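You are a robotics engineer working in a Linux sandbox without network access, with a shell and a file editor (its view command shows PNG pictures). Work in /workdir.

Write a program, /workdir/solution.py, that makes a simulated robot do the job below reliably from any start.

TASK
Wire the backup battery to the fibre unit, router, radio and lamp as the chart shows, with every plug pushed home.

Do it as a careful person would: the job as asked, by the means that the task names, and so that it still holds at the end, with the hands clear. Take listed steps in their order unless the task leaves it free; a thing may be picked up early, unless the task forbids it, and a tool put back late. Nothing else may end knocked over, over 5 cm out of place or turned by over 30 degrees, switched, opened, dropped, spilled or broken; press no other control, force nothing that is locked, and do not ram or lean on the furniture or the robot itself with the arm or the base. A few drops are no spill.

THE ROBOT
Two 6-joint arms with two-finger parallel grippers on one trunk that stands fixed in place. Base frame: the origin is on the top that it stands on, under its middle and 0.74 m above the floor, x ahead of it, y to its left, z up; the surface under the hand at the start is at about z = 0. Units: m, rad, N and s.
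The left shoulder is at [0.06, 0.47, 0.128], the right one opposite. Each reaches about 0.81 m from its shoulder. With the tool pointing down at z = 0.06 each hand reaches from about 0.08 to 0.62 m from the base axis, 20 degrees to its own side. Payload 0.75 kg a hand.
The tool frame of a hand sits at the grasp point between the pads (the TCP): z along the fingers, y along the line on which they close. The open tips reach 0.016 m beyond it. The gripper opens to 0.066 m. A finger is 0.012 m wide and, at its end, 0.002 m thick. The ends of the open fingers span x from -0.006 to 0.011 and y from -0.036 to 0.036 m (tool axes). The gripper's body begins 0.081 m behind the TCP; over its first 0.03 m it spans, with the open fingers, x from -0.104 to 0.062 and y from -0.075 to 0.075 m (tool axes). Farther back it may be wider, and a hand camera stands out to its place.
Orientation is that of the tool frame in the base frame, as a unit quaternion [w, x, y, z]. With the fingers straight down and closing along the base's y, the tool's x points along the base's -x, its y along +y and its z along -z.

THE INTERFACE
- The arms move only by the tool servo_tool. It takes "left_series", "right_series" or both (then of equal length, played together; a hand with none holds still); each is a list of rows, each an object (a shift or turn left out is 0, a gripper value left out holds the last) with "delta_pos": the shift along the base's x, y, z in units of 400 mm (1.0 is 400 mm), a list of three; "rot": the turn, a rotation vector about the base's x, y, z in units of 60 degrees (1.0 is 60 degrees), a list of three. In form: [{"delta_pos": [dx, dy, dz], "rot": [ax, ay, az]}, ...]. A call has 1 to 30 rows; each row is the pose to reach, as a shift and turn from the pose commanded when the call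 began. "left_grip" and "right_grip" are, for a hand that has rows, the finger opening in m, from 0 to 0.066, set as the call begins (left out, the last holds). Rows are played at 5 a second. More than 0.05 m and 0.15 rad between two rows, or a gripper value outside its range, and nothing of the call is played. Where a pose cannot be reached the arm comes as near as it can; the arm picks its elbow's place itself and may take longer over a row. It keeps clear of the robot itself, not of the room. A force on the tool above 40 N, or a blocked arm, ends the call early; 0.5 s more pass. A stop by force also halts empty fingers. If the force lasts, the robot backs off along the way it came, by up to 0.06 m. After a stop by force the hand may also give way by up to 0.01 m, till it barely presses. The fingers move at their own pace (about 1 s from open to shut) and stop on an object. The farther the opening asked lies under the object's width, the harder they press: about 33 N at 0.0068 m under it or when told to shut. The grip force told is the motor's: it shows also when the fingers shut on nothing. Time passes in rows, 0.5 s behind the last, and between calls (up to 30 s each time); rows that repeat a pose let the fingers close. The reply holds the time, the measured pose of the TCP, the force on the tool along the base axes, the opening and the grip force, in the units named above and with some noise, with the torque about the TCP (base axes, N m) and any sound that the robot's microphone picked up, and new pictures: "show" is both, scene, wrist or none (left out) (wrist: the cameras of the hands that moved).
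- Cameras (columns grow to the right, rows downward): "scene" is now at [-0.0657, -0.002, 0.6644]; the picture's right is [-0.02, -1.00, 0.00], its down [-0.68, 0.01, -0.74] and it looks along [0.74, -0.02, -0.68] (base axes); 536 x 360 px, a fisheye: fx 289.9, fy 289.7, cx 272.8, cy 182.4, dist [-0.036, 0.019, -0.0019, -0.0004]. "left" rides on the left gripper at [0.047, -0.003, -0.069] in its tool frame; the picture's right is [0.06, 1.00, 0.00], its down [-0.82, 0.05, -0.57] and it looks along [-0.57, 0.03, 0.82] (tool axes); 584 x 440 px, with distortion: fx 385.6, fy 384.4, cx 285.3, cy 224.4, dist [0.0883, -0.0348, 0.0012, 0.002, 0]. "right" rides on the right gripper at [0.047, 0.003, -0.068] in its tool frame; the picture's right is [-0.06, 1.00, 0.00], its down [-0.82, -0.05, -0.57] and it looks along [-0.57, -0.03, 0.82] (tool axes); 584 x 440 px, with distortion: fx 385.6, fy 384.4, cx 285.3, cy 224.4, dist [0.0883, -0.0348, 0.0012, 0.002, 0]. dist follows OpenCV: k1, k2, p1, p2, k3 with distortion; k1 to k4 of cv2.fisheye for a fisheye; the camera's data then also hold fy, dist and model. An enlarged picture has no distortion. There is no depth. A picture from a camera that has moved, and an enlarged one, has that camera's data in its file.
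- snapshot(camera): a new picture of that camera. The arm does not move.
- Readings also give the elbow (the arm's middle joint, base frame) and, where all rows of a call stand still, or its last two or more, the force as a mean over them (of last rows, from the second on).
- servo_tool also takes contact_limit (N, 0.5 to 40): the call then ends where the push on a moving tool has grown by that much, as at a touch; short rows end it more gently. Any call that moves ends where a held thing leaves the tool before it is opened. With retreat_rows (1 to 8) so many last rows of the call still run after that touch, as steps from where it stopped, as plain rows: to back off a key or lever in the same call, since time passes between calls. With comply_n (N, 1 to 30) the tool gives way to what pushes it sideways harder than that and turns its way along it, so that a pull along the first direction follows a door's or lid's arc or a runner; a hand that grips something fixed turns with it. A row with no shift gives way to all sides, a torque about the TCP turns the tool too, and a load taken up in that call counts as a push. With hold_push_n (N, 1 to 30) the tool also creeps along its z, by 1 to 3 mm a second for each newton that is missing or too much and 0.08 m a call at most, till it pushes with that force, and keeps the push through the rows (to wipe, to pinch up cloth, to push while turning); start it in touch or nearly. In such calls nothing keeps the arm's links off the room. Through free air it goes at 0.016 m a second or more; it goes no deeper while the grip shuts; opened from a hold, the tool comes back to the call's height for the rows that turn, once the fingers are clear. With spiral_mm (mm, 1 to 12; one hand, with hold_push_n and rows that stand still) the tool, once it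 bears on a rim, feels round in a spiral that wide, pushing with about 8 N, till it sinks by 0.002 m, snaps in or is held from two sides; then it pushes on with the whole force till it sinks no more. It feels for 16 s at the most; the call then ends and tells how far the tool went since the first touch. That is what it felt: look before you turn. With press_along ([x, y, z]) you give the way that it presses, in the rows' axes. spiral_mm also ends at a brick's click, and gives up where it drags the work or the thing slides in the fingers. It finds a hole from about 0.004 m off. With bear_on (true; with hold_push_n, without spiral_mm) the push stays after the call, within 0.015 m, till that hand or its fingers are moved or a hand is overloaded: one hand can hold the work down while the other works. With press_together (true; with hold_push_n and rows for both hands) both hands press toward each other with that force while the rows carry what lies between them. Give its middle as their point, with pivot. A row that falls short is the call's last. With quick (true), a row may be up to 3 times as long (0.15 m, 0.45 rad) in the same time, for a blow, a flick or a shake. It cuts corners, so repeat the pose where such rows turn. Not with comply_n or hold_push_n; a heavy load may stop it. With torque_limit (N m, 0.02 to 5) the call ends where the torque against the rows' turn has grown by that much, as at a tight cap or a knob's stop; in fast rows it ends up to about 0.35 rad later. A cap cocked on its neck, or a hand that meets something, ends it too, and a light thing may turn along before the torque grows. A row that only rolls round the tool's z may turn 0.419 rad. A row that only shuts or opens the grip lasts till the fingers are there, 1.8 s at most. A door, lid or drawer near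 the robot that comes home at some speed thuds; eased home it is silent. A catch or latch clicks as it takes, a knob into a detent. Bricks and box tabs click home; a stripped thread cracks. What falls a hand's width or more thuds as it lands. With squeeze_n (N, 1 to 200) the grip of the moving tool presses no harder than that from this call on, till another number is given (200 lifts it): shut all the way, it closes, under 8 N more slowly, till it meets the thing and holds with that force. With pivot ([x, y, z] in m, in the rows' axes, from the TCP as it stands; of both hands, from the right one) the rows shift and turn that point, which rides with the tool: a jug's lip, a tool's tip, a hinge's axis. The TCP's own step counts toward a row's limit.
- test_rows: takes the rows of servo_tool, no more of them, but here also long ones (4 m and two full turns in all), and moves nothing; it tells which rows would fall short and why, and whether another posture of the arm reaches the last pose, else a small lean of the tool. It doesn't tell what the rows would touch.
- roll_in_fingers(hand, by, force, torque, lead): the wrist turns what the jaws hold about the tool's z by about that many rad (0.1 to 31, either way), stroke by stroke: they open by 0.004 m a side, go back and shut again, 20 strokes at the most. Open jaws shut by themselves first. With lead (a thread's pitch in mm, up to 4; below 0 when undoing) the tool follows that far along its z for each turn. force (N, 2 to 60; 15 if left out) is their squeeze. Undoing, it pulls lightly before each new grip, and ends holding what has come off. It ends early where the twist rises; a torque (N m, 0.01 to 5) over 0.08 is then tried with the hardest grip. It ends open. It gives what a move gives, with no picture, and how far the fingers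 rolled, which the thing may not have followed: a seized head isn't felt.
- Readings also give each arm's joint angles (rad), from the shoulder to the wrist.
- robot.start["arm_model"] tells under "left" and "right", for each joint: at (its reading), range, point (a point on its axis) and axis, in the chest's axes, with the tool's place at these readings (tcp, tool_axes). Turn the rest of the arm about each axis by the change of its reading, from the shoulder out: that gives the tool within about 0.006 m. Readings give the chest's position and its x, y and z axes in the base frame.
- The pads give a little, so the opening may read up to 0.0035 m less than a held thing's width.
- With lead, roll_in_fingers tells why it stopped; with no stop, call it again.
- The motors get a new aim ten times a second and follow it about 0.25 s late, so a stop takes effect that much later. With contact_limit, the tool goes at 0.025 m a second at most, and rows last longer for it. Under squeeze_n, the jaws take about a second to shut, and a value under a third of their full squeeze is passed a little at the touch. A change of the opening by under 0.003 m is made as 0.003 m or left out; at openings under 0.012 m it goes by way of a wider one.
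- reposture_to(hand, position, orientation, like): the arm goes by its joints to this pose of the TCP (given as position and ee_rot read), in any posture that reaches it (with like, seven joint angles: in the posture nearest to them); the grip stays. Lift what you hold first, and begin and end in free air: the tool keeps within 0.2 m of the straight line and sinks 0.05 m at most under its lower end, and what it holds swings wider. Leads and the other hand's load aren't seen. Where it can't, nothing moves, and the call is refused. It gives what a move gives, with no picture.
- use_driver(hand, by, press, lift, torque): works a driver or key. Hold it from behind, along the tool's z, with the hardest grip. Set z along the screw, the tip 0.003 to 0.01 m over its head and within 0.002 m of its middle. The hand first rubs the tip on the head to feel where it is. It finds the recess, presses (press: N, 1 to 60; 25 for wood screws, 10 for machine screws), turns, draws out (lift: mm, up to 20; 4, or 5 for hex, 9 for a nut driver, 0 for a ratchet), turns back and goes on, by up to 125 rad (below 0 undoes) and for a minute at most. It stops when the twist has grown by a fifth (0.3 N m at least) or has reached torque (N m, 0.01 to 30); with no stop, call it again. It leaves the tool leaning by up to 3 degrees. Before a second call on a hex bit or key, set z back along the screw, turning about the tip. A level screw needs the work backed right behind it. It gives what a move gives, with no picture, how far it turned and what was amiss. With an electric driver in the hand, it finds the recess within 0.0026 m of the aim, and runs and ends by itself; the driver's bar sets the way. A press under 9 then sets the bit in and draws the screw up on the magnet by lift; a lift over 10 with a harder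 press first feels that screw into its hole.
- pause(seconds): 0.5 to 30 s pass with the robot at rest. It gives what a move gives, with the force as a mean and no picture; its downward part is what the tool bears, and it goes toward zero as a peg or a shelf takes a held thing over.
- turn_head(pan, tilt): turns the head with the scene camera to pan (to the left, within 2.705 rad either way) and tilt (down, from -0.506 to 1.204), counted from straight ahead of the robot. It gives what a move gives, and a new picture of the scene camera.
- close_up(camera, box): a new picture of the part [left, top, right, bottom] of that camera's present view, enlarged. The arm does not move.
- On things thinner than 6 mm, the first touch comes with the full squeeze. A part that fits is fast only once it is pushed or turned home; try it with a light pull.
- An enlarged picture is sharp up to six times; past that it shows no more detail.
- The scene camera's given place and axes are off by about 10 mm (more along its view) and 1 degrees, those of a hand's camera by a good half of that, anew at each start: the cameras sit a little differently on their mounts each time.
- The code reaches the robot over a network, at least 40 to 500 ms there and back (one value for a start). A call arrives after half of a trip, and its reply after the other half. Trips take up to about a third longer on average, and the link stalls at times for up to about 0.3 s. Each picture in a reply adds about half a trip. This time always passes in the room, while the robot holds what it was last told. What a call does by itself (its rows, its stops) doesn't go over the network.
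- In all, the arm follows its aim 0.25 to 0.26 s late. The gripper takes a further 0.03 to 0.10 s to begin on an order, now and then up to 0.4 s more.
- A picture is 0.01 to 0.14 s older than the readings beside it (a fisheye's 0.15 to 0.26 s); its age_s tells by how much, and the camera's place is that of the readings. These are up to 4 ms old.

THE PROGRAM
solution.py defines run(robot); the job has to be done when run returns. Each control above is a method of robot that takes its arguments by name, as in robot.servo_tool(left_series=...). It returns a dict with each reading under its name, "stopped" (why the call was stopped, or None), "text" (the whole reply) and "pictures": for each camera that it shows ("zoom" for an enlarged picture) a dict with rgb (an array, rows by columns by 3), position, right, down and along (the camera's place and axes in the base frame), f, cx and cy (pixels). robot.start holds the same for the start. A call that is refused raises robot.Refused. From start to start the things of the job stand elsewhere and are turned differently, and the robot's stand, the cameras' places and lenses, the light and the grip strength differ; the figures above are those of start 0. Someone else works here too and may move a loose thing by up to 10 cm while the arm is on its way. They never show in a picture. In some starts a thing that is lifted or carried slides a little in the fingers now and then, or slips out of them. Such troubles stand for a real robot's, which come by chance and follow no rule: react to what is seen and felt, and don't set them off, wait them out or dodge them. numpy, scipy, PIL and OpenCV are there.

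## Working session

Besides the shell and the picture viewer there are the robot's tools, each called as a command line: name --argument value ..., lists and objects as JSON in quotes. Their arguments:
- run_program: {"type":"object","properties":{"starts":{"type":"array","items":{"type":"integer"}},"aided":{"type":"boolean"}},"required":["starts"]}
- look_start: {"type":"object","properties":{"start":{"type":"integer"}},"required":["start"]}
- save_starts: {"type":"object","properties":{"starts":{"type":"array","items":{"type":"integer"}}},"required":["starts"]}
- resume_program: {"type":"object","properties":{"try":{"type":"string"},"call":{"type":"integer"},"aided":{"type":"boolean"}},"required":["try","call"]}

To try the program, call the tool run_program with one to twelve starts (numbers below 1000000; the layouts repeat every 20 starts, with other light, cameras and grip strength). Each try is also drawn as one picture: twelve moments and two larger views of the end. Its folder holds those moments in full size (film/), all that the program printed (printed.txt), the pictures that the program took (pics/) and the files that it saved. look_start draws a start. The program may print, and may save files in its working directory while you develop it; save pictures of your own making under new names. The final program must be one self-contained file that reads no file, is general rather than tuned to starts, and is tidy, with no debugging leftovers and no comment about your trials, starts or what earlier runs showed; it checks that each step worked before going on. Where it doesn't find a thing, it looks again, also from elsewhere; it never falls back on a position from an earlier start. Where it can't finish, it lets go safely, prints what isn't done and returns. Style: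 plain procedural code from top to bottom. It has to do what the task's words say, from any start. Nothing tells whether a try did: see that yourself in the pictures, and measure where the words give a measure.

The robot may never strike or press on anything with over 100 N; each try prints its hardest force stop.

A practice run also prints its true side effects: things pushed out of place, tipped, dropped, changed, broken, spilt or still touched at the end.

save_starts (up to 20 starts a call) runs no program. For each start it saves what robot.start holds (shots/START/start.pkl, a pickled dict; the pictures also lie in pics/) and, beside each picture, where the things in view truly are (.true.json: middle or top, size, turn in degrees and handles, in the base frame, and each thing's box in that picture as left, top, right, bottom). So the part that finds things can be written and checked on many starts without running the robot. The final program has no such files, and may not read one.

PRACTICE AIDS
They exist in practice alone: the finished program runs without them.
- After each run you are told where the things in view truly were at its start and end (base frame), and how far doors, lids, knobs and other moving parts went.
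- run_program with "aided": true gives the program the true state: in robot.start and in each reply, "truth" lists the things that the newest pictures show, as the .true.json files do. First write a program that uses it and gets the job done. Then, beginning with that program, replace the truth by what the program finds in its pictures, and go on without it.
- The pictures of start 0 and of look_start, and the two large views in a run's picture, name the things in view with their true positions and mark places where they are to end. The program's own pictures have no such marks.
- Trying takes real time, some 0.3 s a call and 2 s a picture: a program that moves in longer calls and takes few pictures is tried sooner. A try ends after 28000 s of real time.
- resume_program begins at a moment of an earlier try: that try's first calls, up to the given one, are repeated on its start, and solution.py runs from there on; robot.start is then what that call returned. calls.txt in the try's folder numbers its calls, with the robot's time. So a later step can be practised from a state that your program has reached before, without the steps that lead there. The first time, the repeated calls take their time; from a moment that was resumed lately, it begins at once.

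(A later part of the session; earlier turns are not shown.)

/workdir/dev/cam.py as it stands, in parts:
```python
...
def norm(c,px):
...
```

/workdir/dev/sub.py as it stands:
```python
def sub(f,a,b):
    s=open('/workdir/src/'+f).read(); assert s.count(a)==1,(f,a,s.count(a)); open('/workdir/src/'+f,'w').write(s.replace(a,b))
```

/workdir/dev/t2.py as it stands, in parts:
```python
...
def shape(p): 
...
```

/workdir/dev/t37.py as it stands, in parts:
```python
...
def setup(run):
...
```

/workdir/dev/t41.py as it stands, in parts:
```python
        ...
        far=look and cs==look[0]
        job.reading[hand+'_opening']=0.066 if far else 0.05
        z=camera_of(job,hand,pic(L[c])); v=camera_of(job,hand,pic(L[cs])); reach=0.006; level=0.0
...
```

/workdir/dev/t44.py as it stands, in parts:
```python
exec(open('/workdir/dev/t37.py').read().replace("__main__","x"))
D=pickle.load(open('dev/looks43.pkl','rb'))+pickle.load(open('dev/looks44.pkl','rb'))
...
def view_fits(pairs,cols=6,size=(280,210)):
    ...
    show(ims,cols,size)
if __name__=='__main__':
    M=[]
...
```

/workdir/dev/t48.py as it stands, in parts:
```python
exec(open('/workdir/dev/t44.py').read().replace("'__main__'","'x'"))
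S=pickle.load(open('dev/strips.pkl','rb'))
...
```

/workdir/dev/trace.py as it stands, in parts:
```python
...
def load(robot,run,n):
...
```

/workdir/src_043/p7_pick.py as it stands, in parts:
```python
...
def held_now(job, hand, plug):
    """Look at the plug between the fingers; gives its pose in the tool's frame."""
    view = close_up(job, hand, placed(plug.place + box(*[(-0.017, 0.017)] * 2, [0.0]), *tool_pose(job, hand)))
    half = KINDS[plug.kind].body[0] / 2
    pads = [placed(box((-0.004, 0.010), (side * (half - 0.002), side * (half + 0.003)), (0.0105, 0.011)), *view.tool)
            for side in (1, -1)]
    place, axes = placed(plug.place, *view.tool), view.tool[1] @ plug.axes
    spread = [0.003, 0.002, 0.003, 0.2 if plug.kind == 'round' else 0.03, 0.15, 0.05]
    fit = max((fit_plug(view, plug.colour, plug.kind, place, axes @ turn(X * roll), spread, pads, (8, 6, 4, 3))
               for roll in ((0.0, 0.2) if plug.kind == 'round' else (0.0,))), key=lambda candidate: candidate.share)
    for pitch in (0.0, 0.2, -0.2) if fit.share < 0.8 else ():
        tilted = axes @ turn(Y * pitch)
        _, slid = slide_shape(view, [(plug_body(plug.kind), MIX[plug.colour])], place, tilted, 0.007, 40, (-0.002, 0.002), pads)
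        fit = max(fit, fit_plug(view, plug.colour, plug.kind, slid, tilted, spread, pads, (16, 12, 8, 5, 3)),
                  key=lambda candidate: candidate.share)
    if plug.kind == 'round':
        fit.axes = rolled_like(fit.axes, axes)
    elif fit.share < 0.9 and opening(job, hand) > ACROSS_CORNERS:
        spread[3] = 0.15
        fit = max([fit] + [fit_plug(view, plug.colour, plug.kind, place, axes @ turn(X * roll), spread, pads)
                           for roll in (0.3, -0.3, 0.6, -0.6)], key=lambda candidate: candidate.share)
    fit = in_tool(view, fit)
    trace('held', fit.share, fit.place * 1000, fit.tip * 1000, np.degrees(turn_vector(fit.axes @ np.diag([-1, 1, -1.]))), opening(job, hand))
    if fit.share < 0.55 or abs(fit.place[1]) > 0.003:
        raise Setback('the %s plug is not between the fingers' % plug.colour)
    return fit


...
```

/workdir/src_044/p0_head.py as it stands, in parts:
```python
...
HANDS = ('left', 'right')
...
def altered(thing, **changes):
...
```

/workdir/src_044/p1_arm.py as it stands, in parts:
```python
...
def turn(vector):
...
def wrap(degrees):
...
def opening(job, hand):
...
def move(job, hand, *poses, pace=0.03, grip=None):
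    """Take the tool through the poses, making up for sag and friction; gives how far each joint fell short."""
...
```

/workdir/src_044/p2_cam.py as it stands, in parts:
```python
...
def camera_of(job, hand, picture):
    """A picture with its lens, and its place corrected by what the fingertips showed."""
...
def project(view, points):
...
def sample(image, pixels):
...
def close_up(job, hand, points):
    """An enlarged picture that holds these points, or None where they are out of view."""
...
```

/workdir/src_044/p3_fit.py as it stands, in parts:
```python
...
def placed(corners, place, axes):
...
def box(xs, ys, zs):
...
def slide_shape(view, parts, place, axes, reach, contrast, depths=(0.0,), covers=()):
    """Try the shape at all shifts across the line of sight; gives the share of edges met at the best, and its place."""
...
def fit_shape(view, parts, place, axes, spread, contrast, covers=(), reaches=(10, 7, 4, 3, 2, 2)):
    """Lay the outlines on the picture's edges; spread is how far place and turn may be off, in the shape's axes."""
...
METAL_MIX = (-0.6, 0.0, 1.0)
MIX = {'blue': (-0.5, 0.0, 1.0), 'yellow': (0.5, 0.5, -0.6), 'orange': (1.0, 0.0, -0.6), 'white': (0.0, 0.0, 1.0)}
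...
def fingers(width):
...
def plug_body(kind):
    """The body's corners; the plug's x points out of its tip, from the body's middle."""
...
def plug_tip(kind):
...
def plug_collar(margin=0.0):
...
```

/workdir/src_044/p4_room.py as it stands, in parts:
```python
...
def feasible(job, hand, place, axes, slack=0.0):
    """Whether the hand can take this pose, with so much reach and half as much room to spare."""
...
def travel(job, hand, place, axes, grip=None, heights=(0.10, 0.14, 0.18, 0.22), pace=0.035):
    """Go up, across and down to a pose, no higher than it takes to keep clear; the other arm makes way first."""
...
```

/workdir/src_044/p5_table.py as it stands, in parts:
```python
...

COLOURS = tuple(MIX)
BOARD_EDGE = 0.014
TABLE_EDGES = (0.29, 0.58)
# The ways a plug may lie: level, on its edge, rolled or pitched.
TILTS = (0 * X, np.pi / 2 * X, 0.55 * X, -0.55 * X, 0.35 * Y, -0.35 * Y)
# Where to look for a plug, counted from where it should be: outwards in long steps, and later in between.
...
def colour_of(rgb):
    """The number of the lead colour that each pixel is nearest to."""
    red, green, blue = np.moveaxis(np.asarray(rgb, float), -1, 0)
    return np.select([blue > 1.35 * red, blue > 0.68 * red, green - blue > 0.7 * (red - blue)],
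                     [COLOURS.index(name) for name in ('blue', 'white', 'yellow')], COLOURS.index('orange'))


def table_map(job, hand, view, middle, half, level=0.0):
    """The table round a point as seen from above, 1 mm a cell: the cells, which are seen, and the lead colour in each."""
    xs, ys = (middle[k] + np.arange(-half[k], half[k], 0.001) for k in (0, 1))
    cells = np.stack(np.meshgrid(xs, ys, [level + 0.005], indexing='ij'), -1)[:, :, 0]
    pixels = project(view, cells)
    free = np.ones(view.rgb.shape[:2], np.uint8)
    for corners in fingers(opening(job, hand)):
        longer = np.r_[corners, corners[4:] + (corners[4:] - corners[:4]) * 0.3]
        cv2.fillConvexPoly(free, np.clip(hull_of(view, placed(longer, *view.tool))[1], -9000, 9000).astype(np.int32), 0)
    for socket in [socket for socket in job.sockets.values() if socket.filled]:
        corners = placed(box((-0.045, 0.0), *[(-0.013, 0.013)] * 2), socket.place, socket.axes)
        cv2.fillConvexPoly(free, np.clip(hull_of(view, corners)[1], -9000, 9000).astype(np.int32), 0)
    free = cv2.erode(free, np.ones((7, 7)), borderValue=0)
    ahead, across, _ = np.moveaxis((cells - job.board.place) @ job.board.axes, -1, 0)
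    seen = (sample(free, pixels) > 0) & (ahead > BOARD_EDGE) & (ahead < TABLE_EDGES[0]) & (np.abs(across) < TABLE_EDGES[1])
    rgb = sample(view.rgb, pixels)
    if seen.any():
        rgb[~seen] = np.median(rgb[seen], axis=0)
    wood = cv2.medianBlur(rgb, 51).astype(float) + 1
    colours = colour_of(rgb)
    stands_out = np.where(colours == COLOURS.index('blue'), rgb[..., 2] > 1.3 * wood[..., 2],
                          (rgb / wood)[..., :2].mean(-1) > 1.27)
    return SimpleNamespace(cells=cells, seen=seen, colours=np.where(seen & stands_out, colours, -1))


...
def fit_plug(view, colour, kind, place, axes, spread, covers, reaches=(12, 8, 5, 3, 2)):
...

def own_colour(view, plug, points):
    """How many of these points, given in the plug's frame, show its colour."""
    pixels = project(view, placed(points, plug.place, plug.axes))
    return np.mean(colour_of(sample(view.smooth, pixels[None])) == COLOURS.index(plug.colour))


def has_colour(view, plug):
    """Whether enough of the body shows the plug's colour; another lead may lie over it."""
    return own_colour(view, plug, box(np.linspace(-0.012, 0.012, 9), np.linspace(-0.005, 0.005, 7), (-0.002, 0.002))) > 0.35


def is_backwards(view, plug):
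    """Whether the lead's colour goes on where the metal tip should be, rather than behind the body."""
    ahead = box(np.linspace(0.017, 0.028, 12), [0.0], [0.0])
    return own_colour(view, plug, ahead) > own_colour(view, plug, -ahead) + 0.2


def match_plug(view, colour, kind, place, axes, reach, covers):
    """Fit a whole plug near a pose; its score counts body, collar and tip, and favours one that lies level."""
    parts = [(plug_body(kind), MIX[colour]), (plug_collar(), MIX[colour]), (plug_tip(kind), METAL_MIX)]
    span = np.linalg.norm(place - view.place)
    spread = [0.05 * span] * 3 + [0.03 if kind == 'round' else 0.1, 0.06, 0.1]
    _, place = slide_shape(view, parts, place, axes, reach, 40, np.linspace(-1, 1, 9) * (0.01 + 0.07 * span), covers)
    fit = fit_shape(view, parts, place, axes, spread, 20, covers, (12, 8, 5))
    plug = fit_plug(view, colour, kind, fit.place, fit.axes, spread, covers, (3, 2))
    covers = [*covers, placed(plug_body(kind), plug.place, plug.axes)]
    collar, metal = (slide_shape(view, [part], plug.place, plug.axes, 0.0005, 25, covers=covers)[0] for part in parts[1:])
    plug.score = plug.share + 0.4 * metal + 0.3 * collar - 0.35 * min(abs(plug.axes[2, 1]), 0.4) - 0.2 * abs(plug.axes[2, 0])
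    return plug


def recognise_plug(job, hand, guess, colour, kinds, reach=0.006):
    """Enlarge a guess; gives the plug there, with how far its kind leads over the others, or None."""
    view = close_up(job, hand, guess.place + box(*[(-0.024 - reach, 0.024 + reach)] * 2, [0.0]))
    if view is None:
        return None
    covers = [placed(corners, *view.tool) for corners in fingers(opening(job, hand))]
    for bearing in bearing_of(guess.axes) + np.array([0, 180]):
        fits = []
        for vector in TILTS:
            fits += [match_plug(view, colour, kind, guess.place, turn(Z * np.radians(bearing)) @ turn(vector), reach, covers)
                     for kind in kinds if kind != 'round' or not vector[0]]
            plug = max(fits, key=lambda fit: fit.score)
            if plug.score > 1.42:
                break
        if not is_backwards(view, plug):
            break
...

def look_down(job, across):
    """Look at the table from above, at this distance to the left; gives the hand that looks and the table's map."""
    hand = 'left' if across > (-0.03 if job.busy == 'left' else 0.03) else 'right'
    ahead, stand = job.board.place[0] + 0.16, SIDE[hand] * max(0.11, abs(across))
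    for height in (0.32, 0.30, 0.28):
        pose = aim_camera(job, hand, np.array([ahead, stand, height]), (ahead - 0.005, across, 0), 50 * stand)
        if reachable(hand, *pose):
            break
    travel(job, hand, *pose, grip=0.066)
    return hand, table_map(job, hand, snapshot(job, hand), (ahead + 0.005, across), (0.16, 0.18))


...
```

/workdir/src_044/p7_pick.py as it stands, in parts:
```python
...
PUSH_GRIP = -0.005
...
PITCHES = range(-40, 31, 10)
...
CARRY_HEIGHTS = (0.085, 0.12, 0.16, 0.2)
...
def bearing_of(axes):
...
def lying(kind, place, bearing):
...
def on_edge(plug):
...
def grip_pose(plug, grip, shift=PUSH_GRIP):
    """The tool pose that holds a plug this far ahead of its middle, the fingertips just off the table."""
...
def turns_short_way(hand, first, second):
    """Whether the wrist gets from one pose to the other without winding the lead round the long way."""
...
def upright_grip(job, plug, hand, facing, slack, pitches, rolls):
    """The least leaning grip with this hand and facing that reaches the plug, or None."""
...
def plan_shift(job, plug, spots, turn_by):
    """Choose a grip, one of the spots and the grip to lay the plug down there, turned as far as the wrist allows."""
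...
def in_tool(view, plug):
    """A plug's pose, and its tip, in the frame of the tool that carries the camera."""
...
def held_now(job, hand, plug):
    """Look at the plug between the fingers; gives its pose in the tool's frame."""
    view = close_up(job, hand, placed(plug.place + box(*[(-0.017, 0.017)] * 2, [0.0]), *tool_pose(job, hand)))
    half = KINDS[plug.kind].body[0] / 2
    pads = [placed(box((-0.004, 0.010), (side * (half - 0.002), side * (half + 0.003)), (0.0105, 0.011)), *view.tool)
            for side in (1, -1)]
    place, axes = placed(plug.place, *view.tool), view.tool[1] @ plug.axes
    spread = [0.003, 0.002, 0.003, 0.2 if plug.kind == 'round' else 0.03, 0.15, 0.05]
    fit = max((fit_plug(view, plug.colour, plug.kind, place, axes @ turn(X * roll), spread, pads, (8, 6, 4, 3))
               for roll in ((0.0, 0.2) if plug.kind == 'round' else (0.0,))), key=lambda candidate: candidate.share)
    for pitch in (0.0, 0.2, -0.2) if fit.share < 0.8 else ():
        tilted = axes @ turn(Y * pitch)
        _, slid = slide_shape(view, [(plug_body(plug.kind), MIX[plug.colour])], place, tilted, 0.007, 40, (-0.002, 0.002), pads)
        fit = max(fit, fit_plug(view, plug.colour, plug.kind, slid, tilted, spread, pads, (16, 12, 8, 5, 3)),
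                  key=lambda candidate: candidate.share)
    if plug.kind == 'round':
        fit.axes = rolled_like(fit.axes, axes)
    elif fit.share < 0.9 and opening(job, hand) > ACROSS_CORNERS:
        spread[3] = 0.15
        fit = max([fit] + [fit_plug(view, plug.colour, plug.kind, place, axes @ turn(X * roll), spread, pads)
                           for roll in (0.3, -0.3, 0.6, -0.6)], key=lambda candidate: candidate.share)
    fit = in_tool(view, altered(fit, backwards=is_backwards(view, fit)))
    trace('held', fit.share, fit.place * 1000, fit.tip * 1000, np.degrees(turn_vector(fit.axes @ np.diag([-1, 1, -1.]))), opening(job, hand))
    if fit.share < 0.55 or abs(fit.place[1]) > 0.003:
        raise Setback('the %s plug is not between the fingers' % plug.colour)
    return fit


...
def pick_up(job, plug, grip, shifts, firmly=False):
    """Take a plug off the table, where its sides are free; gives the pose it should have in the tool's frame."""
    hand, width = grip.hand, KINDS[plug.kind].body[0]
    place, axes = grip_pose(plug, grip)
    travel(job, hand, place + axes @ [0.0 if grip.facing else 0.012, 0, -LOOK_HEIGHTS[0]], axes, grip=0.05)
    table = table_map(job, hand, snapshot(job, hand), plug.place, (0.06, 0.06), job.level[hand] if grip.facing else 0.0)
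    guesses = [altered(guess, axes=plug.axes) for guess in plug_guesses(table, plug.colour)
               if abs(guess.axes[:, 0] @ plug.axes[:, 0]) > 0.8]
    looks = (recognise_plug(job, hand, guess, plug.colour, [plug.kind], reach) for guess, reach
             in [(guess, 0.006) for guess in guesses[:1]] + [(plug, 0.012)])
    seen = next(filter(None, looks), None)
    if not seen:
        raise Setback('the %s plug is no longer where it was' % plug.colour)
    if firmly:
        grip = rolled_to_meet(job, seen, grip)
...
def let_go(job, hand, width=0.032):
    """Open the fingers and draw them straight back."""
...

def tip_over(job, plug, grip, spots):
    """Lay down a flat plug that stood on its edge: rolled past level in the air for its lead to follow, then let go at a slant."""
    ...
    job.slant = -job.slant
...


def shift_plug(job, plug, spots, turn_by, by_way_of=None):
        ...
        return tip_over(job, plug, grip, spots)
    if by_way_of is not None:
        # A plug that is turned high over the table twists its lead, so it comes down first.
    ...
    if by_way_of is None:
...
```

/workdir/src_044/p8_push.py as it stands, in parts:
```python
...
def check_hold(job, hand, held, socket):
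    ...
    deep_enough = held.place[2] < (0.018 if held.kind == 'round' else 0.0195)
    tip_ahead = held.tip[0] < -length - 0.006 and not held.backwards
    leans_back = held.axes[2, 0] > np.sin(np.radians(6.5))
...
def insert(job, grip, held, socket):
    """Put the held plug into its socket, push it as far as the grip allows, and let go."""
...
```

View /workdir/view/m.png

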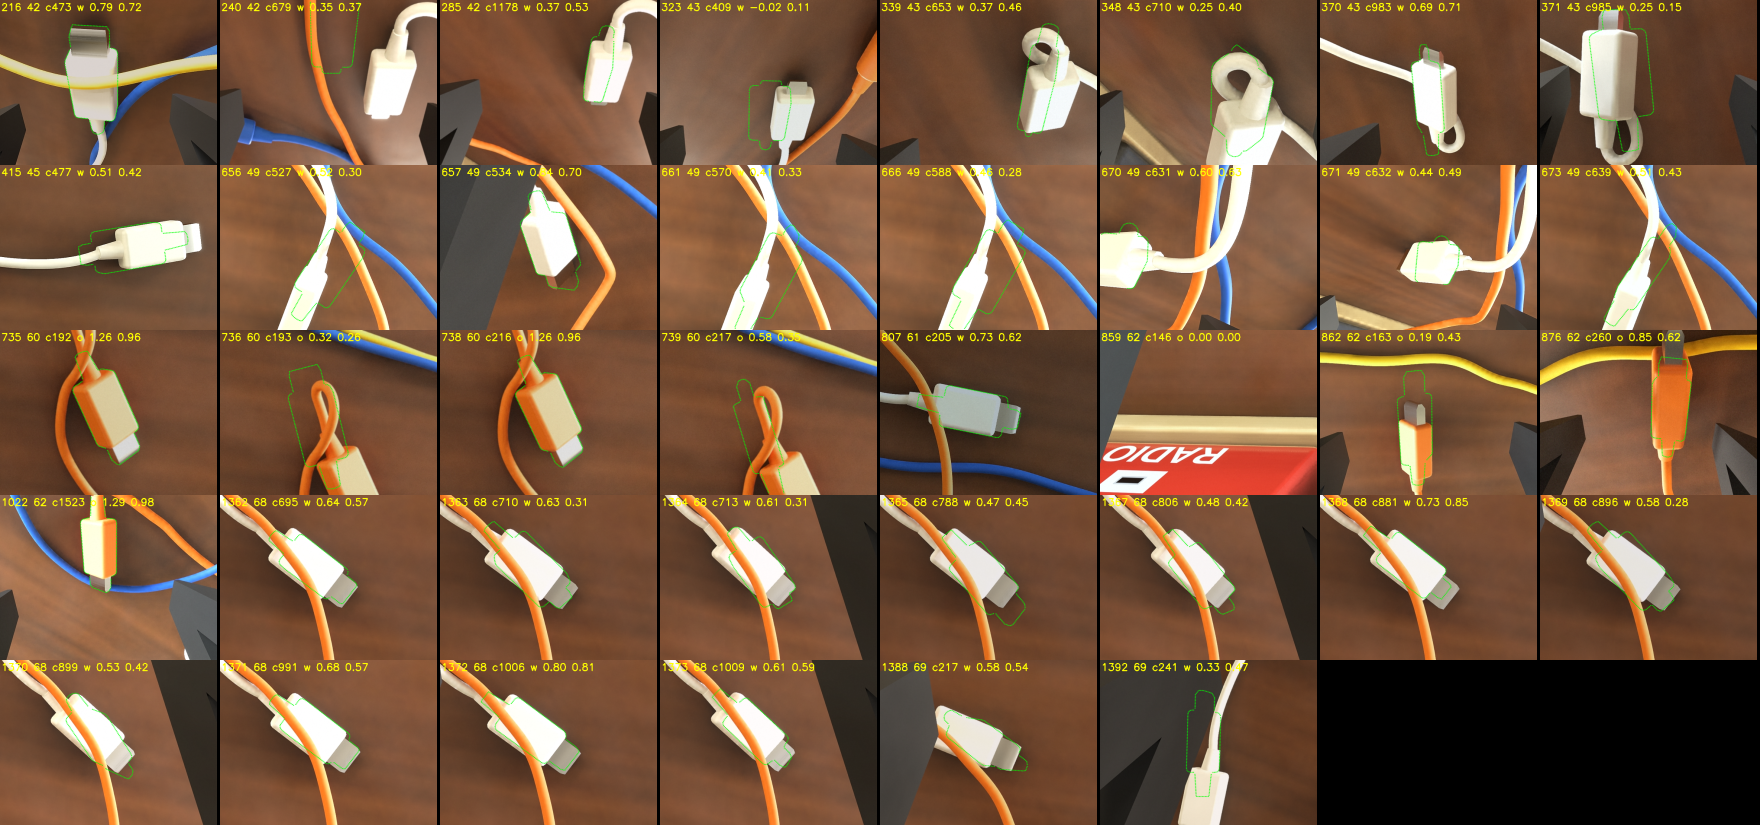

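```bash
cd /workdir && cat > /tmp/e1.py <<'EOF'
import sys; sys.path.insert(0,'/workdir/dev')
from sub import sub
f='p5_table.py'
sub(f,'''COLOURS = tuple(MIX)
''','''COLOURS = (*MIX, 'glare')
''')
sub(f,'''TILTS = (0 * X, np.pi / 2 * X, 0.55 * X, -0.55 * X, 0.35 * Y, -0.35 * Y)''',
'''TILTS = (0 * X, np.pi / 2 * X, 0.52 * X, -0.52 * X, 1.05 * X, -1.05 * X, 0.35 * Y, -0.35 * Y)''')
sub(f,'''    """The number of the lead colour that each pixel is nearest to."""
    red, green, blue = np.moveaxis(np.asarray(rgb, float), -1, 0)
    return np.select([blue > 1.35 * red, blue > 0.68 * red, green - blue > 0.7 * (red - blue)],
                     [COLOURS.index(name) for name in ('blue', 'white', 'yellow')], COLOURS.index('orange'))
''','''    """The number of the lead colour that each pixel is nearest to; in glare, orange and yellow both look cream."""
    red, green, blue = np.moveaxis(np.asarray(rgb, float), -1, 0)
    cream = (green > np.maximum(190, 0.87 * red)) & (blue > 0.6 * red) & (blue < 0.83 * green)
    return np.select([blue > 1.35 * red, cream, blue > 0.68 * red, green - blue > 0.7 * (red - blue)],
                     [COLOURS.index(name) for name in ('blue', 'glare', 'white', 'yellow')], COLOURS.index('orange'))


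def lead_colours(rgb, wood):
    """The number of the colour in each pixel, or -1 where it does not stand out from the wood."""
    colours, ratio = colour_of(rgb), rgb / (wood + 1.0)
    return np.where(np.where(colours == COLOURS.index('blue'), ratio[..., 2] > 1.3, ratio[..., :2].mean(-1) > 1.27), colours, -1)
''')
sub(f,'''    wood = cv2.medianBlur(rgb, 51).astype(float) + 1
    colours = colour_of(rgb)
    stands_out = np.where(colours == COLOURS.index('blue'), rgb[..., 2] > 1.3 * wood[..., 2],
                          (rgb / wood)[..., :2].mean(-1) > 1.27)
    return SimpleNamespace(cells=cells, seen=seen, colours=np.where(seen & stands_out, colours, -1))
''','''    return SimpleNamespace(cells=cells, seen=seen, colours=np.where(seen, lead_colours(rgb, cv2.medianBlur(rgb, 51)), -1))
''')
s=open('/workdir/src/'+f).read()
a=s.index('def own_colour'); b=s.index('def look_down')
s=s[:a]+'''def has_colour(view, plug):
    """Whether enough of the body shows the plug's colour; another lead or glare may lie over it."""
    points = placed(box(np.linspace(-0.012, 0.012, 9), np.linspace(-0.005, 0.005, 7), (-0.002, 0.002)), plug.place, plug.axes)
    colours = colour_of(sample(view.smooth, project(view, points)[None]))
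    return np.mean(colours == COLOURS.index(plug.colour)) > 0.35 * max(0.4, np.mean(colours != COLOURS.index('glare')))


def is_backwards(view, plug):
    """Whether the lead runs on from where the metal tip should be, rather than from behind the body."""
    fan = np.array([[(x, y * max(0.002, x / 2 - 0.01), 0.0) for y in np.linspace(-1, 1, 9)] for x in np.linspace(0.02, 0.034, 15)])
    wood, shares = np.median(view.rgb[::8, ::8], axis=(0, 1)), []
    for end in (1, -1):
        pixels = project(view, placed(end * fan, plug.place, plug.axes))
        own = lead_colours(sample(view.smooth, pixels), wood) == COLOURS.index(plug.colour)
        shares.append(np.where(np.all((pixels > 0) & (pixels < view.rgb.shape[1::-1]), -1), own, 0.5).max(1).mean())
    return shares[0] > shares[1] + 0.35


def match_plug(view, colour, kind, place, axes, reach, covers):
    """Fit a whole plug near a pose; its score counts body, collar and tip, and favours one that lies level on the table."""
    parts = [(plug_body(kind), MIX[colour]), (plug_collar(), MIX[colour]), (plug_tip(kind), METAL_MIX)]
    span = np.linalg.norm(place - view.place)
    spread = [0.05 * span] * 3 + [0.03 if kind == 'round' else 0.1, 0.06, 0.1]
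    _, slid = slide_shape(view, parts, place, axes, reach, 40, np.linspace(-1, 1, 9) * (0.01 + 0.07 * span), covers)
    fit = fit_shape(view, parts, slid, axes, spread, 20, covers, (12, 8, 5))
    plug = fit_plug(view, colour, kind, fit.place, fit.axes, spread, covers, (3, 2))
    covers = [*covers, placed(plug_body(kind), plug.place, plug.axes)]
    collar, metal = (slide_shape(view, [part], plug.place, plug.axes, 0.0005, 25, covers=covers)[0] for part in parts[1:])
    off_table = max(0.0, abs(plug.place[2] - place[2] - 0.003) - 0.004 - 0.06 * span)
    plug.score = (plug.share + 0.4 * metal + 0.3 * collar - 15 * off_table
                  - 0.35 * min(abs(plug.axes[2, 1]), 0.4) - 0.2 * abs(plug.axes[2, 0]))
    return plug


def best_match(view, colour, kinds, place, bearing, reach, covers):
    """The kind and tilt of plug that fit best near a pose, with how far that kind leads over the others."""
    fits = []
    for count, vector in enumerate(TILTS):
        fits += [match_plug(view, colour, kind, place, turn(Z * np.radians(bearing)) @ turn(vector), reach, covers)
                 for kind in kinds if kind != 'round' or not vector[0]]
        plug = max(fits, key=lambda fit: fit.score)
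        # A flat plug on its edge looks much like a round one, so that is always tried.
        if plug.score > 1.42 and count:
            break
    plug.lead = plug.score - max([fit.score for fit in fits if fit.kind != plug.kind], default=0.0)
    return plug


def recognise_plug(job, hand, guess, colour, kinds):
    """Enlarge a guess; gives the plug there, or None."""
    view = close_up(job, hand, guess.place + box(*[(-0.033, 0.033)] * 2, [0.0]))
    if view is None:
        return None
    covers = [placed(corners, *view.tool) for corners in fingers(opening(job, hand))]
    plug = SimpleNamespace(score=-np.inf)
    for reach, turned in ((0.006, 0), (0.014, 0), (0.014, 14), (0.014, -14)):
        match = best_match(view, colour, kinds, guess.place, bearing_of(guess.axes) + turned, reach, covers)
        if is_backwards(view, match):
            match = best_match(view, colour, kinds, guess.place, bearing_of(guess.axes) + turned + 180, reach, covers)
        plug = max(plug, match, key=lambda fit: fit.score)
        if plug.score > 1.1:
            break
    trace('recognise', colour, plug.kind, plug.score, plug.share, 'lead', plug.lead, plug.place, 'bearing', bearing_of(plug.axes), 'tilt', np.degrees(np.arcsin(plug.axes[2, :2])), reach, turned)
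    if plug.share < 0.5 or plug.score < 0.8 or not has_colour(view, plug):
        return None
    # Its size tells only roughly how far off it is, but it cannot lie under the table's top.
    ray = plug.place - view.place
    lowest = 0.003 if np.linalg.norm(ray) > 0.2 else job.level[hand]
    plug.place = plug.place + ray * max(0.0, lowest - plug.place[2]) / ray[2]
    return plug


'''+s[b:]
open('/workdir/src/'+f,'w').write(s)
f='p7_pick.py'
sub(f,'''    looks = (recognise_plug(job, hand, guess, plug.colour, [plug.kind], reach) for guess, reach
             in [(guess, 0.006) for guess in guesses[:1]] + [(plug, 0.012)])
    seen = next(filter(None, looks), None)
''','''    seen = next(filter(None, (recognise_plug(job, hand, guess, plug.colour, [plug.kind]) for guess in guesses[:1] + [plug])), None)
''')
sub(f,"in_tool(view, altered(fit, backwards=is_backwards(view, fit)))","in_tool(view, fit)")
sub('p8_push.py'," and not held.backwards","")
EOF
python3 /tmp/e1.py; cat > dev/t50.py <<'EOF'
# the real recognise_plug on stored looks
exec(open('/workdir/dev/t44.py').read().replace("'__main__'","'x'").split('F={')[0])
cv2.setNumThreads(1)
LV={}
log=[]
def trace(*a): log.append(a)
def replay(i,J={}):
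    global close_up
    d=D[i]
    if d['run'] not in J: J[d['run']]=setup(d['run'])[0]
    job=J[d['run']]; job.reading[d['hand']+'_opening']=0.066 if d['typ']=='far' else 0.05
    if not hasattr(job,'level'): job.level={'left':0,'right':0}
    z=camera_of(job,d['hand'],pic(d['file'])); close_up=lambda *a:z
    t0=time.time(); r=recognise_plug(job,d['hand'],d['guess'],d['col'],d['kinds'])
    return r,log[-1],time.time()-t0
if __name__=='__main__':
    I=eval(sys.argv[2]); out={i:replay(i) for i in I}
    pickle.dump(out,open(sys.argv[1],'wb'))
EOF
export OMP_NUM_THREADS=1 OPENBLAS_NUM_THREADS=1; A="[216,240,285,323,339,348,370,371,415,656,657,661,666,670,671,673,735,736,738,739]"; B="[807,859,862,876,1022,1362,1363,1364,1365,1367,1368,1369,1370,1371,1372,1373,1388,1392]+[i for i,d in enumerate(D) if not d['truth']]"
(python3 dev/t50.py /tmp/a.pkl "$A" & python3 dev/t50.py /tmp/b.pkl "$B"; wait)
cat > dev/t51.py <<'EOF'
exec(open('/workdir/dev/t44.py').read().replace("'__main__'","'x'"))
R={**pickle.load(open('/tmp/a.pkl','rb')),**pickle.load(open('/tmp/b.pkl','rb'))}
print([(i,'%.2f'%l[3],'%.2f'%l[4],'%.0fs'%t) for i,(r,l,t) in R.items() if r is None])
print([(i,l[-2:],'%.0fs'%t) for i,(r,l,t) in R.items() if r])
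view_fits([(i,r) for i,(r,l,t) in R.items() if r],8,(220,165))
EOF
python3 dev/t51.py
```

```text
[(216, '0.79', '0.72', '4s'), (240, '0.36', '0.37', '3s'), (285, '0.47', '0.62', '3s'), (323, '0.15', '0.30', '3s'), (656, '0.60', '0.32', '7s'), (661, '0.64', '0.30', '8s'), (666, '0.56', '0.31', '8s'), (670, '0.60', '0.63', '2s'), (671, '0.45', '0.50', '4s'), (673, '0.67', '0.44', '7s'), (736, '0.57', '0.35', '5s'), (739, '0.58', '0.35', '5s'), (859, '0.00', '0.00', '0s'), (1022, '1.29', '0.98', '1s'), (1392, '0.55', '0.63', '6s'), (135, '0.54', '0.34', '1s'), (856, '0.77', '0.75', '5s'), (1079, '0.55', '0.52', '5s')]
[(339, (0.014, -14), '3s'), (348, (0.014, -14), '3s'), (370, (0.014, -14), '4s'), (371, (0.014, 0), '2s'), (415, (0.014, 0), '4s'), (657, (0.014, -14), '8s'), (735, (0.006, 0), '1s'), (738, (0.006, 0), '1s'), (807, (0.014, 0), '2s'), (862, (0.014, -14), '4s'), (876, (0.014, -14), '4s'), (1362, (0.014, 0), '4s'), (1363, (0.014, 0), '4s'), (1364, (0.014, 0), '2s'), (1365, (0.014, 14), '4s'), (1367, (0.014, 0), '2s'), (1368, (0.014, 0), '4s'), (1369, (0.014, 14), '4s'), (1370, (0.014, 0), '2s'), (1371, (0.014, 0), '3s'), (1372, (0.014, 0), '2s'), (1373, (0.014, 0), '3s'), (1388, (0.014, 14), '6s'), (680, (0.014, -14), '8s'), (864, (0.014, -14), '5s')]
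```

View /workdir/view/m.png

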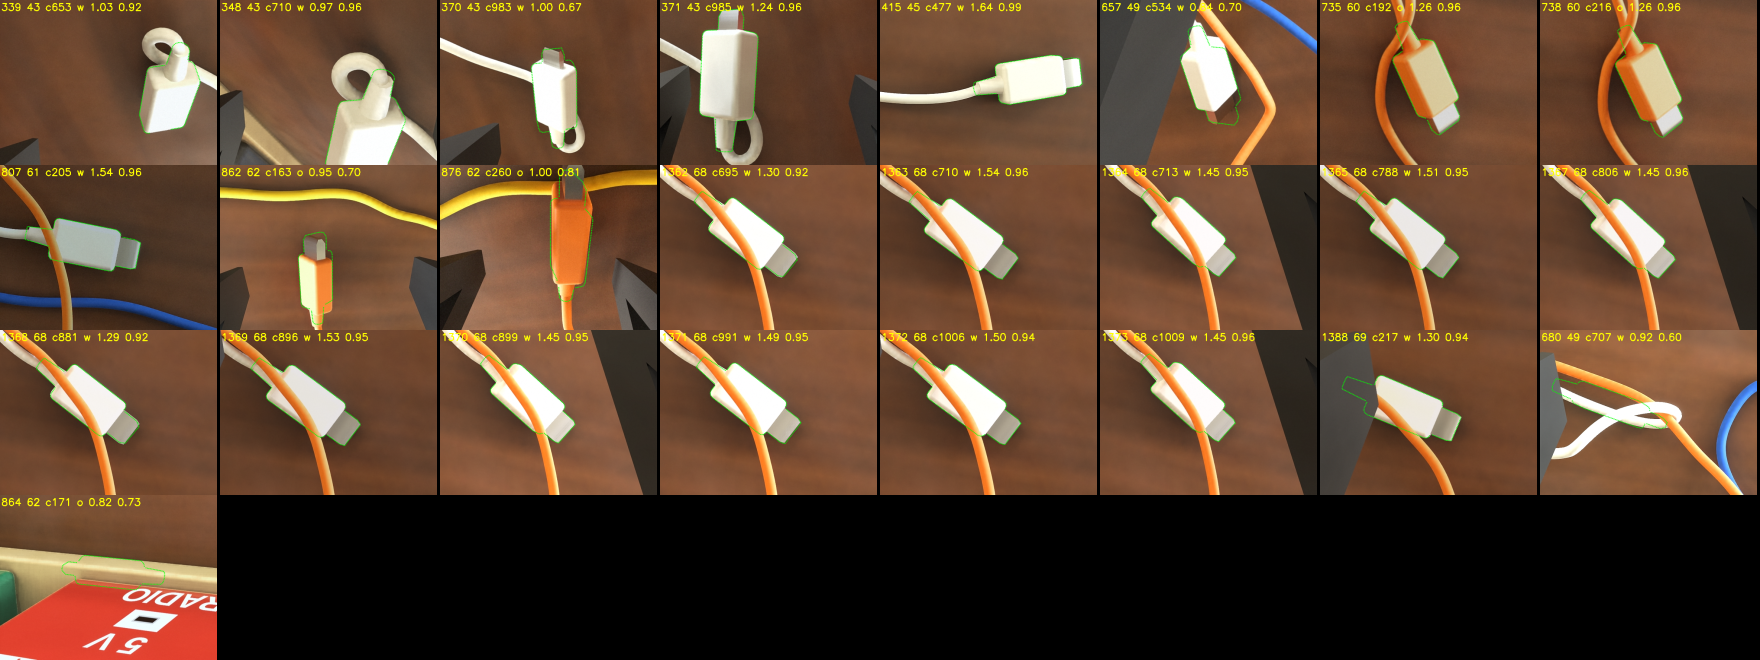

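```bash
cd /workdir && sed -i 's/^BOARD_EDGE = 0.014/BOARD_EDGE = 0.022/' src/p5_table.py && python3 - <<'EOF'
s=open('/workdir/dev/t50.py').read()
s=s.replace("if __name__=='__main__':","_hc=has_colour\ndef has_colour(view,plug):\n    points = placed(box(np.linspace(-0.012, 0.012, 9), np.linspace(-0.005, 0.005, 7), (-0.002, 0.002)), plug.place, plug.axes)\n    plug.classes=np.bincount(colour_of(sample(view.smooth, project(view, points)[None]))[0],minlength=5)/len(points); return True\nif __name__=='__main__':")
open('/workdir/dev/t50.py','w').write(s)
EOF
export OMP_NUM_THREADS=1 OPENBLAS_NUM_THREADS=1; time (python3 dev/t50.py /tmp/a.pkl "range(0,len(D),2)" & python3 dev/t50.py /tmp/b.pkl "range(1,len(D),2)"; wait)
```

```text
real	7m56.910s
user	15m18.120s
sys	0m2.095s
```

```bash
cd /workdir && cat > dev/t52.py <<'EOF'
exec(open('/workdir/dev/t44.py').read().replace("'__main__'","'x'"))
R={**pickle.load(open('/tmp/a.pkl','rb')),**pickle.load(open('/tmp/b.pkl','rb'))}
print(len(R),'none',sum(r is None for r,l,t in R.values()),'time',np.mean([t for r,l,t in R.values()]))
A={i:r for i,(r,l,t) in R.items() if r}
for col in COLOURS[:4]:
    C=np.array([r.classes[:4]/max(0.4,1-r.classes[4]) for i,r in A.items() if D[i]['col']==col and r.share>0.8])
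    print(col,'min',C.min(0),'p1',np.percentile(C,1,axis=0),'p99',np.percentile(C,99,axis=0),'max',C.max(0))
for typ in ('far','near','again','close'):
    dz=np.array([r.place[2]-D[i]['level']-D[i]['truth'][2][2] for i,r in A.items() if D[i]['typ']==typ and D[i]['truth']])*1000
    print(typ,len(dz),np.percentile(dz,[0,1,5,50,95,99,100]))
print(Counter((D[i]['truth'][1],r.kind,bool(r.lead>0.15)) for i,r in A.items() if D[i]['typ']=='far' and D[i]['truth'] and len(D[i]['kinds'])>1))
low=sorted([i for i,r in A.items() if r.score<1.0 or r.share<0.7],key=lambda i:A[i].score); print(len(low))
view_fits([(i,A[i]) for i in low[:48]],8,(220,165))
EOF
python3 dev/t52.py
```

```text
1438 none 19 time 0.634174236170274
blue min [0.714 0.    0.    0.   ] p1 [0.806 0.    0.    0.   ] p99 [1.    0.134 0.039 0.127] max [1.    0.195 0.151 0.286]
yellow min [0.    0.583 0.    0.   ] p1 [0.    0.677 0.    0.   ] p99 [0.156 1.    0.178 0.323] max [0.282 1.    0.217 0.417]
orange min [0.   0.   0.28 0.  ] p1 [0.    0.    0.368 0.   ] p99 [0.142 0.311 1.    0.627] max [0.214 0.44  1.    0.695]
white min [0.    0.    0.    0.589] p1 [0.    0.    0.    0.662] p99 [0.09  0.016 0.338 1.   ] max [0.302 0.145 0.411 1.   ]
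far 490 [-9.    -7.    -3.     1.292  7.067 10.078 14.373]
near 508 [-16.     -7.396  -4.243   0.419   3.994   8.018  11.997]
again 32 [-9.169 -8.734 -4.59  -0.81   3.636  4.811  4.912]
close 387 [-8.204 -7.232 -3.157  0.521  4.513  8.75  15.78 ]
Counter({('flat', 'flat', True): 141, ('small', 'small', True): 93, ('round', 'round', True): 55, ('flat', 'flat', False): 10, ('small', 'small', False): 6, ('flat', 'small', False): 3, ('flat', 'round', True): 3, ('flat', 'round', False): 2})
44
```

View /workdir/view/m.png

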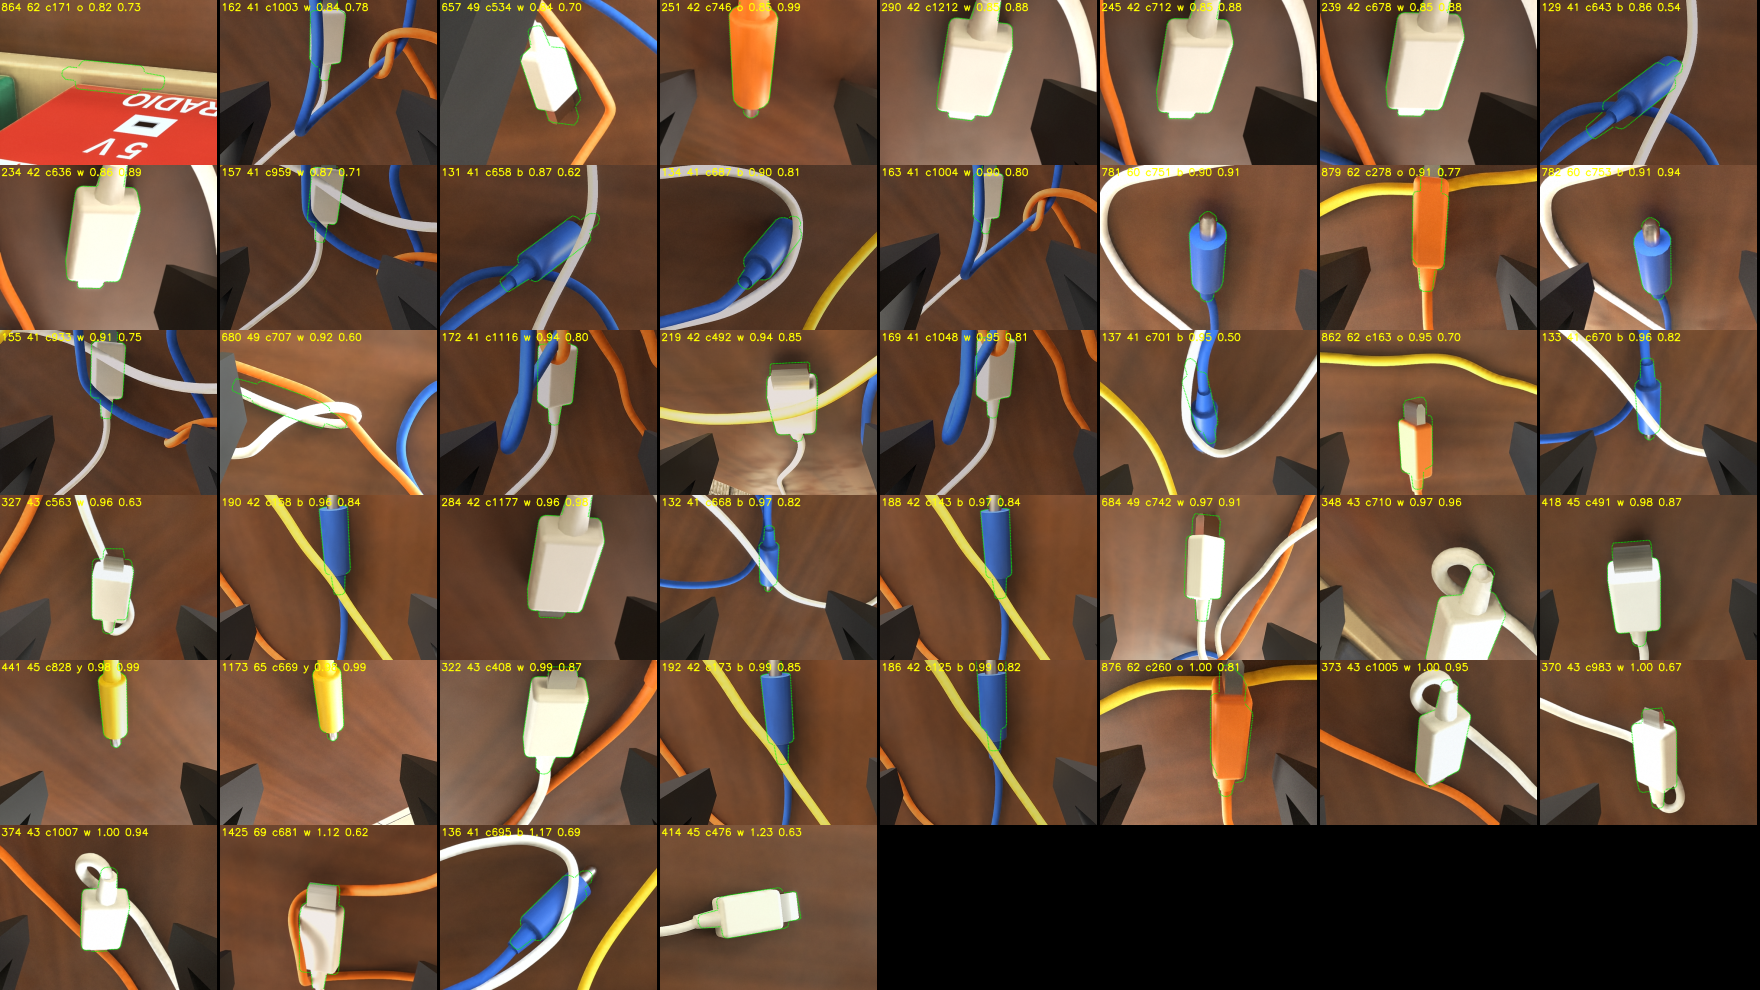

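```bash
cd /workdir && cat > /tmp/e2.py <<'EOF'
import sys; sys.path.insert(0,'/workdir/dev')
from sub import sub
sub('p5_table.py',"plug.score < 0.8 or","plug.score < 0.83 or")
sub('p5_table.py',"> 0.35 * max(0.4,","> 0.25 * max(0.4,")
f='p7_pick.py'
s=open('/workdir/src/'+f).read()
a=s.index('def tip_over'); b=s.index("    if by_way_of is not None:")
s=s[:a]+'''def plan_tip_over(job, plug, grips, spots, slant):
    """A grip, and the poses that lay down a flat plug that stands on its edge, rolled this way; or None."""
    bearing = bearing_of(plug.axes)
    bearings = sorted(bearing + np.arange(-90, 91, 30), key=lambda turned: abs(wrap(turned - 180)))
    for farthest, turned, cell, grip in product((120, 90, 60), bearings, spots[::4], grips):
        # It is rolled past level in the air for its lead to follow, and then let go at a slant.
        steps = [(0, 0.12), (farthest / 2, 0.13), (farthest, 0.14), (70, 0.08), (50, 0.03), (50, 0.009)]
        laid, side, poses = lying(plug.kind, cell, turned), -slant if grip.facing else slant, []
        for roll, height in steps[::-1]:
            place, axes = grip_pose(laid, altered(grip, pitch=0, roll=roll * side), 0.0)
            if not feasible(job, grip.hand, place + Z * height, axes):
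                break
            poses.insert(0, (place + Z * height, axes))
        if len(poses) == len(steps) and turns_short_way(grip.hand, grip_pose(plug, grip), poses[0]):
            return grip, poses
    return None


def tip_over(job, plug, socket, grip, spots):
    """Lay down flat a plug that is held by its broad sides; gives whether there was room for it."""
    for slant in socket.slants:
        plan = plan_tip_over(job, plug, [grip], spots, slant)
        if plan:
            # The twist in the lead may let it fall to one side only, so next time the other side comes first.
            hand, poses, socket.slants = grip.hand, plan[1], [-slant]
            trace('tip over', poses[-1][0], slant, np.degrees(np.arccos(-poses[2][1][2, 2])))
            travel(job, hand, *poses[0], heights=CARRY_HEIGHTS, pace=0.02)
            move(job, hand, *poses[1:-1], pace=0.015)
            move(job, hand, poses[-1], pace=0.006)
            let_go(job, hand, opening(job, hand) + 0.016)
            socket.lies = poses[-1][0][1]
            return True
    socket.slants = [socket.slants[0], -socket.slants[0]]
    return False


def shift_plug(job, plug, socket, spots, turn_by, by_way_of=None):
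    """Lay a socket's plug down flat at one of the spots, turned."""
    grip, laid, put = plan_shift(job, plug, spots, turn_by)
    if on_edge(plug):
        plan = plan_tip_over(job, plug, loose_grips(job, plug, 0.0), spots, socket.slants[0])
        grip, laid, put = (plan[0], laid, None) if plan else (grip, laid, put)
    trace('shift', plug.place, bearing_of(plug.axes), 'to', laid.place, bearing_of(laid.axes), vars(put or grip))
    pick_up(job, plug, grip, (0.0, PUSH_GRIP, 0.004, -0.009, 0.008))
    hand, (place, axes) = grip.hand, grip_pose(laid, put, 0.0)
'''+s[b:]
open('/tmp/p7_draft.py','w').write(s)
EOF
python3 /tmp/e2.py; cat > dev/t53.py <<'EOF'
exec(open('/workdir/dev/t37.py').read().replace("__main__","x"))
exec(open('/tmp/p7_draft.py').read())
job,L=setup('044_start62')
cells=[placed([a,c,0.005],job.board.place,job.board.axes) for a in np.arange(0.075,0.23,0.015) for c in np.arange(-0.16,0.17,0.015)]
for y in (-0.2,-0.1,0.0,0.06,0.15,0.25,0.35):
  spots=sorted([c+[0,y-job.board.place[1],0] for c in cells],key=lambda c:np.linalg.norm(c[:2]-[0.42,y]))
  for b in (180,135,-120):
    plug=lying('flat',np.array([0.42,y]),b)
    grips=list(filter(None,[upright_grip(job,plug,h,f,0.0,PITCHES,(0,10,-10,20,-20)) for h in HANDS for f in (0,180)]))
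    o=[]
    for slant in (1,-1):
        t0=time.time(); p=plan_tip_over(job,plug,grips,spots,slant)
        o.append((p[0].hand[0],p[0].facing,p[1][-1][0][:2].round(2).tolist(),round(np.degrees(np.arccos(-p[1][2][1][2,2]))),'%.1fs'%(time.time()-t0)) if p else '%.1fs'%(time.time()-t0))
    print(y,b,[(g.hand[0],g.facing,g.pitch,g.roll) for g in grips],o)
EOF
python3 dev/t53.py
```

```text
-0.2 180 [('r', 0, 0, 0), ('r', 180, 0, 0)] [('r', 0, [0.51, -0.26], 120, '0.2s'), ('r', 0, [0.54, -0.26], 120, '0.3s')]
-0.2 135 [('r', 0, 0, 0), ('r', 180, 0, 0)] [('r', 0, [0.54, -0.25], 120, '0.2s'), ('r', 0, [0.54, -0.25], 120, '0.3s')]
-0.2 -120 [('r', 0, 0, 0), ('r', 180, 0, 0)] [('r', 0, [0.51, -0.26], 120, '0.2s'), ('r', 180, [0.43, -0.2], 60, '0.9s')]
-0.1 180 [('r', 0, 0, 0), ('r', 180, 0, 0)] [('r', 0, [0.51, -0.21], 90, '0.4s'), ('r', 0, [0.51, -0.16], 90, '0.6s')]
-0.1 135 [('r', 0, 0, 0), ('r', 180, 0, 0)] [('r', 0, [0.46, -0.22], 90, '0.3s'), ('r', 0, [0.51, -0.16], 90, '0.7s')]
-0.1 -120 [('l', 0, -40, 20), ('r', 0, 0, 0), ('r', 180, 0, 0)] [('l', 0, [0.43, 0.06], 120, '0.1s'), ('r', 180, [0.4, -0.12], 60, '0.8s')]
0.0 180 [('l', 0, 0, 20), ('l', 180, 10, -20), ('r', 0, 0, -10), ('r', 180, 10, 10)] [('l', 0, [0.43, 0.07], 120, '0.0s'), ('r', 0, [0.48, -0.12], 90, '0.7s')]
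0.0 135 [('l', 0, 20, 10), ('r', 0, -10, 0), ('r', 180, 10, 0)] [('l', 0, [0.43, 0.07], 120, '0.0s'), ('r', 0, [0.48, -0.12], 90, '0.7s')]
0.0 -120 [('l', 0, -10, 10), ('l', 180, 20, 0), ('r', 0, 10, 0), ('r', 180, -10, 10)] [('l', 0, [0.43, 0.07], 120, '0.0s'), ('l', 180, [0.43, 0.07], 120, '0.3s')]
0.06 180 [('l', 0, 0, 0), ('l', 180, 0, 0)] [('l', 0, [0.43, 0.07], 120, '0.0s'), '0.5s']
0.06 135 [('l', 0, 0, 0), ('l', 180, 0, -20), ('r', 0, -20, -20), ('r', 180, 20, 20)] [('l', 0, [0.43, 0.07], 120, '0.0s'), ('l', 180, [0.46, 0.22], 120, '0.5s')]
0.06 -120 [('l', 0, 0, 0), ('l', 180, 0, 0), ('r', 0, 30, -10), ('r', 180, -30, 10)] [('l', 0, [0.43, 0.07], 120, '0.0s'), ('l', 180, [0.43, 0.07], 120, '0.3s')]
0.15 180 [('l', 0, 0, 0), ('l', 180, 0, 0)] [('l', 0, [0.43, 0.16], 120, '0.0s'), '0.9s']
0.15 135 [('l', 0, 0, 0), ('l', 180, 0, -10)] [('l', 0, [0.43, 0.16], 120, '0.0s'), ('l', 180, [0.51, 0.3], 120, '0.3s')]
0.15 -120 [('l', 0, 0, 0), ('l', 180, 0, 0)] [('l', 0, [0.43, 0.16], 120, '0.0s'), ('l', 180, [0.43, 0.16], 120, '0.3s')]
0.25 180 [('l', 0, 0, 0), ('l', 180, 10, 0)] [('l', 0, [0.43, 0.26], 120, '0.0s'), ('l', 0, [0.4, 0.38], 60, '1.0s')]
0.25 135 [('l', 0, 0, 0), ('l', 180, 0, 0)] [('l', 0, [0.43, 0.26], 120, '0.0s'), ('l', 0, [0.46, 0.4], 120, '0.4s')]
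0.25 -120 [('l', 0, 0, 0), ('l', 180, 0, 0)] [('l', 0, [0.43, 0.26], 120, '0.0s'), ('l', 180, [0.45, 0.2], 120, '0.4s')]
0.35 180 [('l', 0, 0, 0), ('l', 180, 0, 0)] [('l', 0, [0.43, 0.36], 120, '0.0s'), ('l', 0, [0.43, 0.41], 60, '1.2s')]
0.35 135 [('l', 0, 0, 0), ('l', 180, 0, 0)] [('l', 0, [0.41, 0.29], 120, '0.1s'), ('l', 0, [0.44, 0.41], 120, '0.4s')]
0.35 -120 [('l', 0, 0, 0), ('l', 180, 0, 0)] [('l', 0, [0.43, 0.36], 120, '0.0s'), ('l', 180, [0.52, 0.24], 120, '0.7s')]
```

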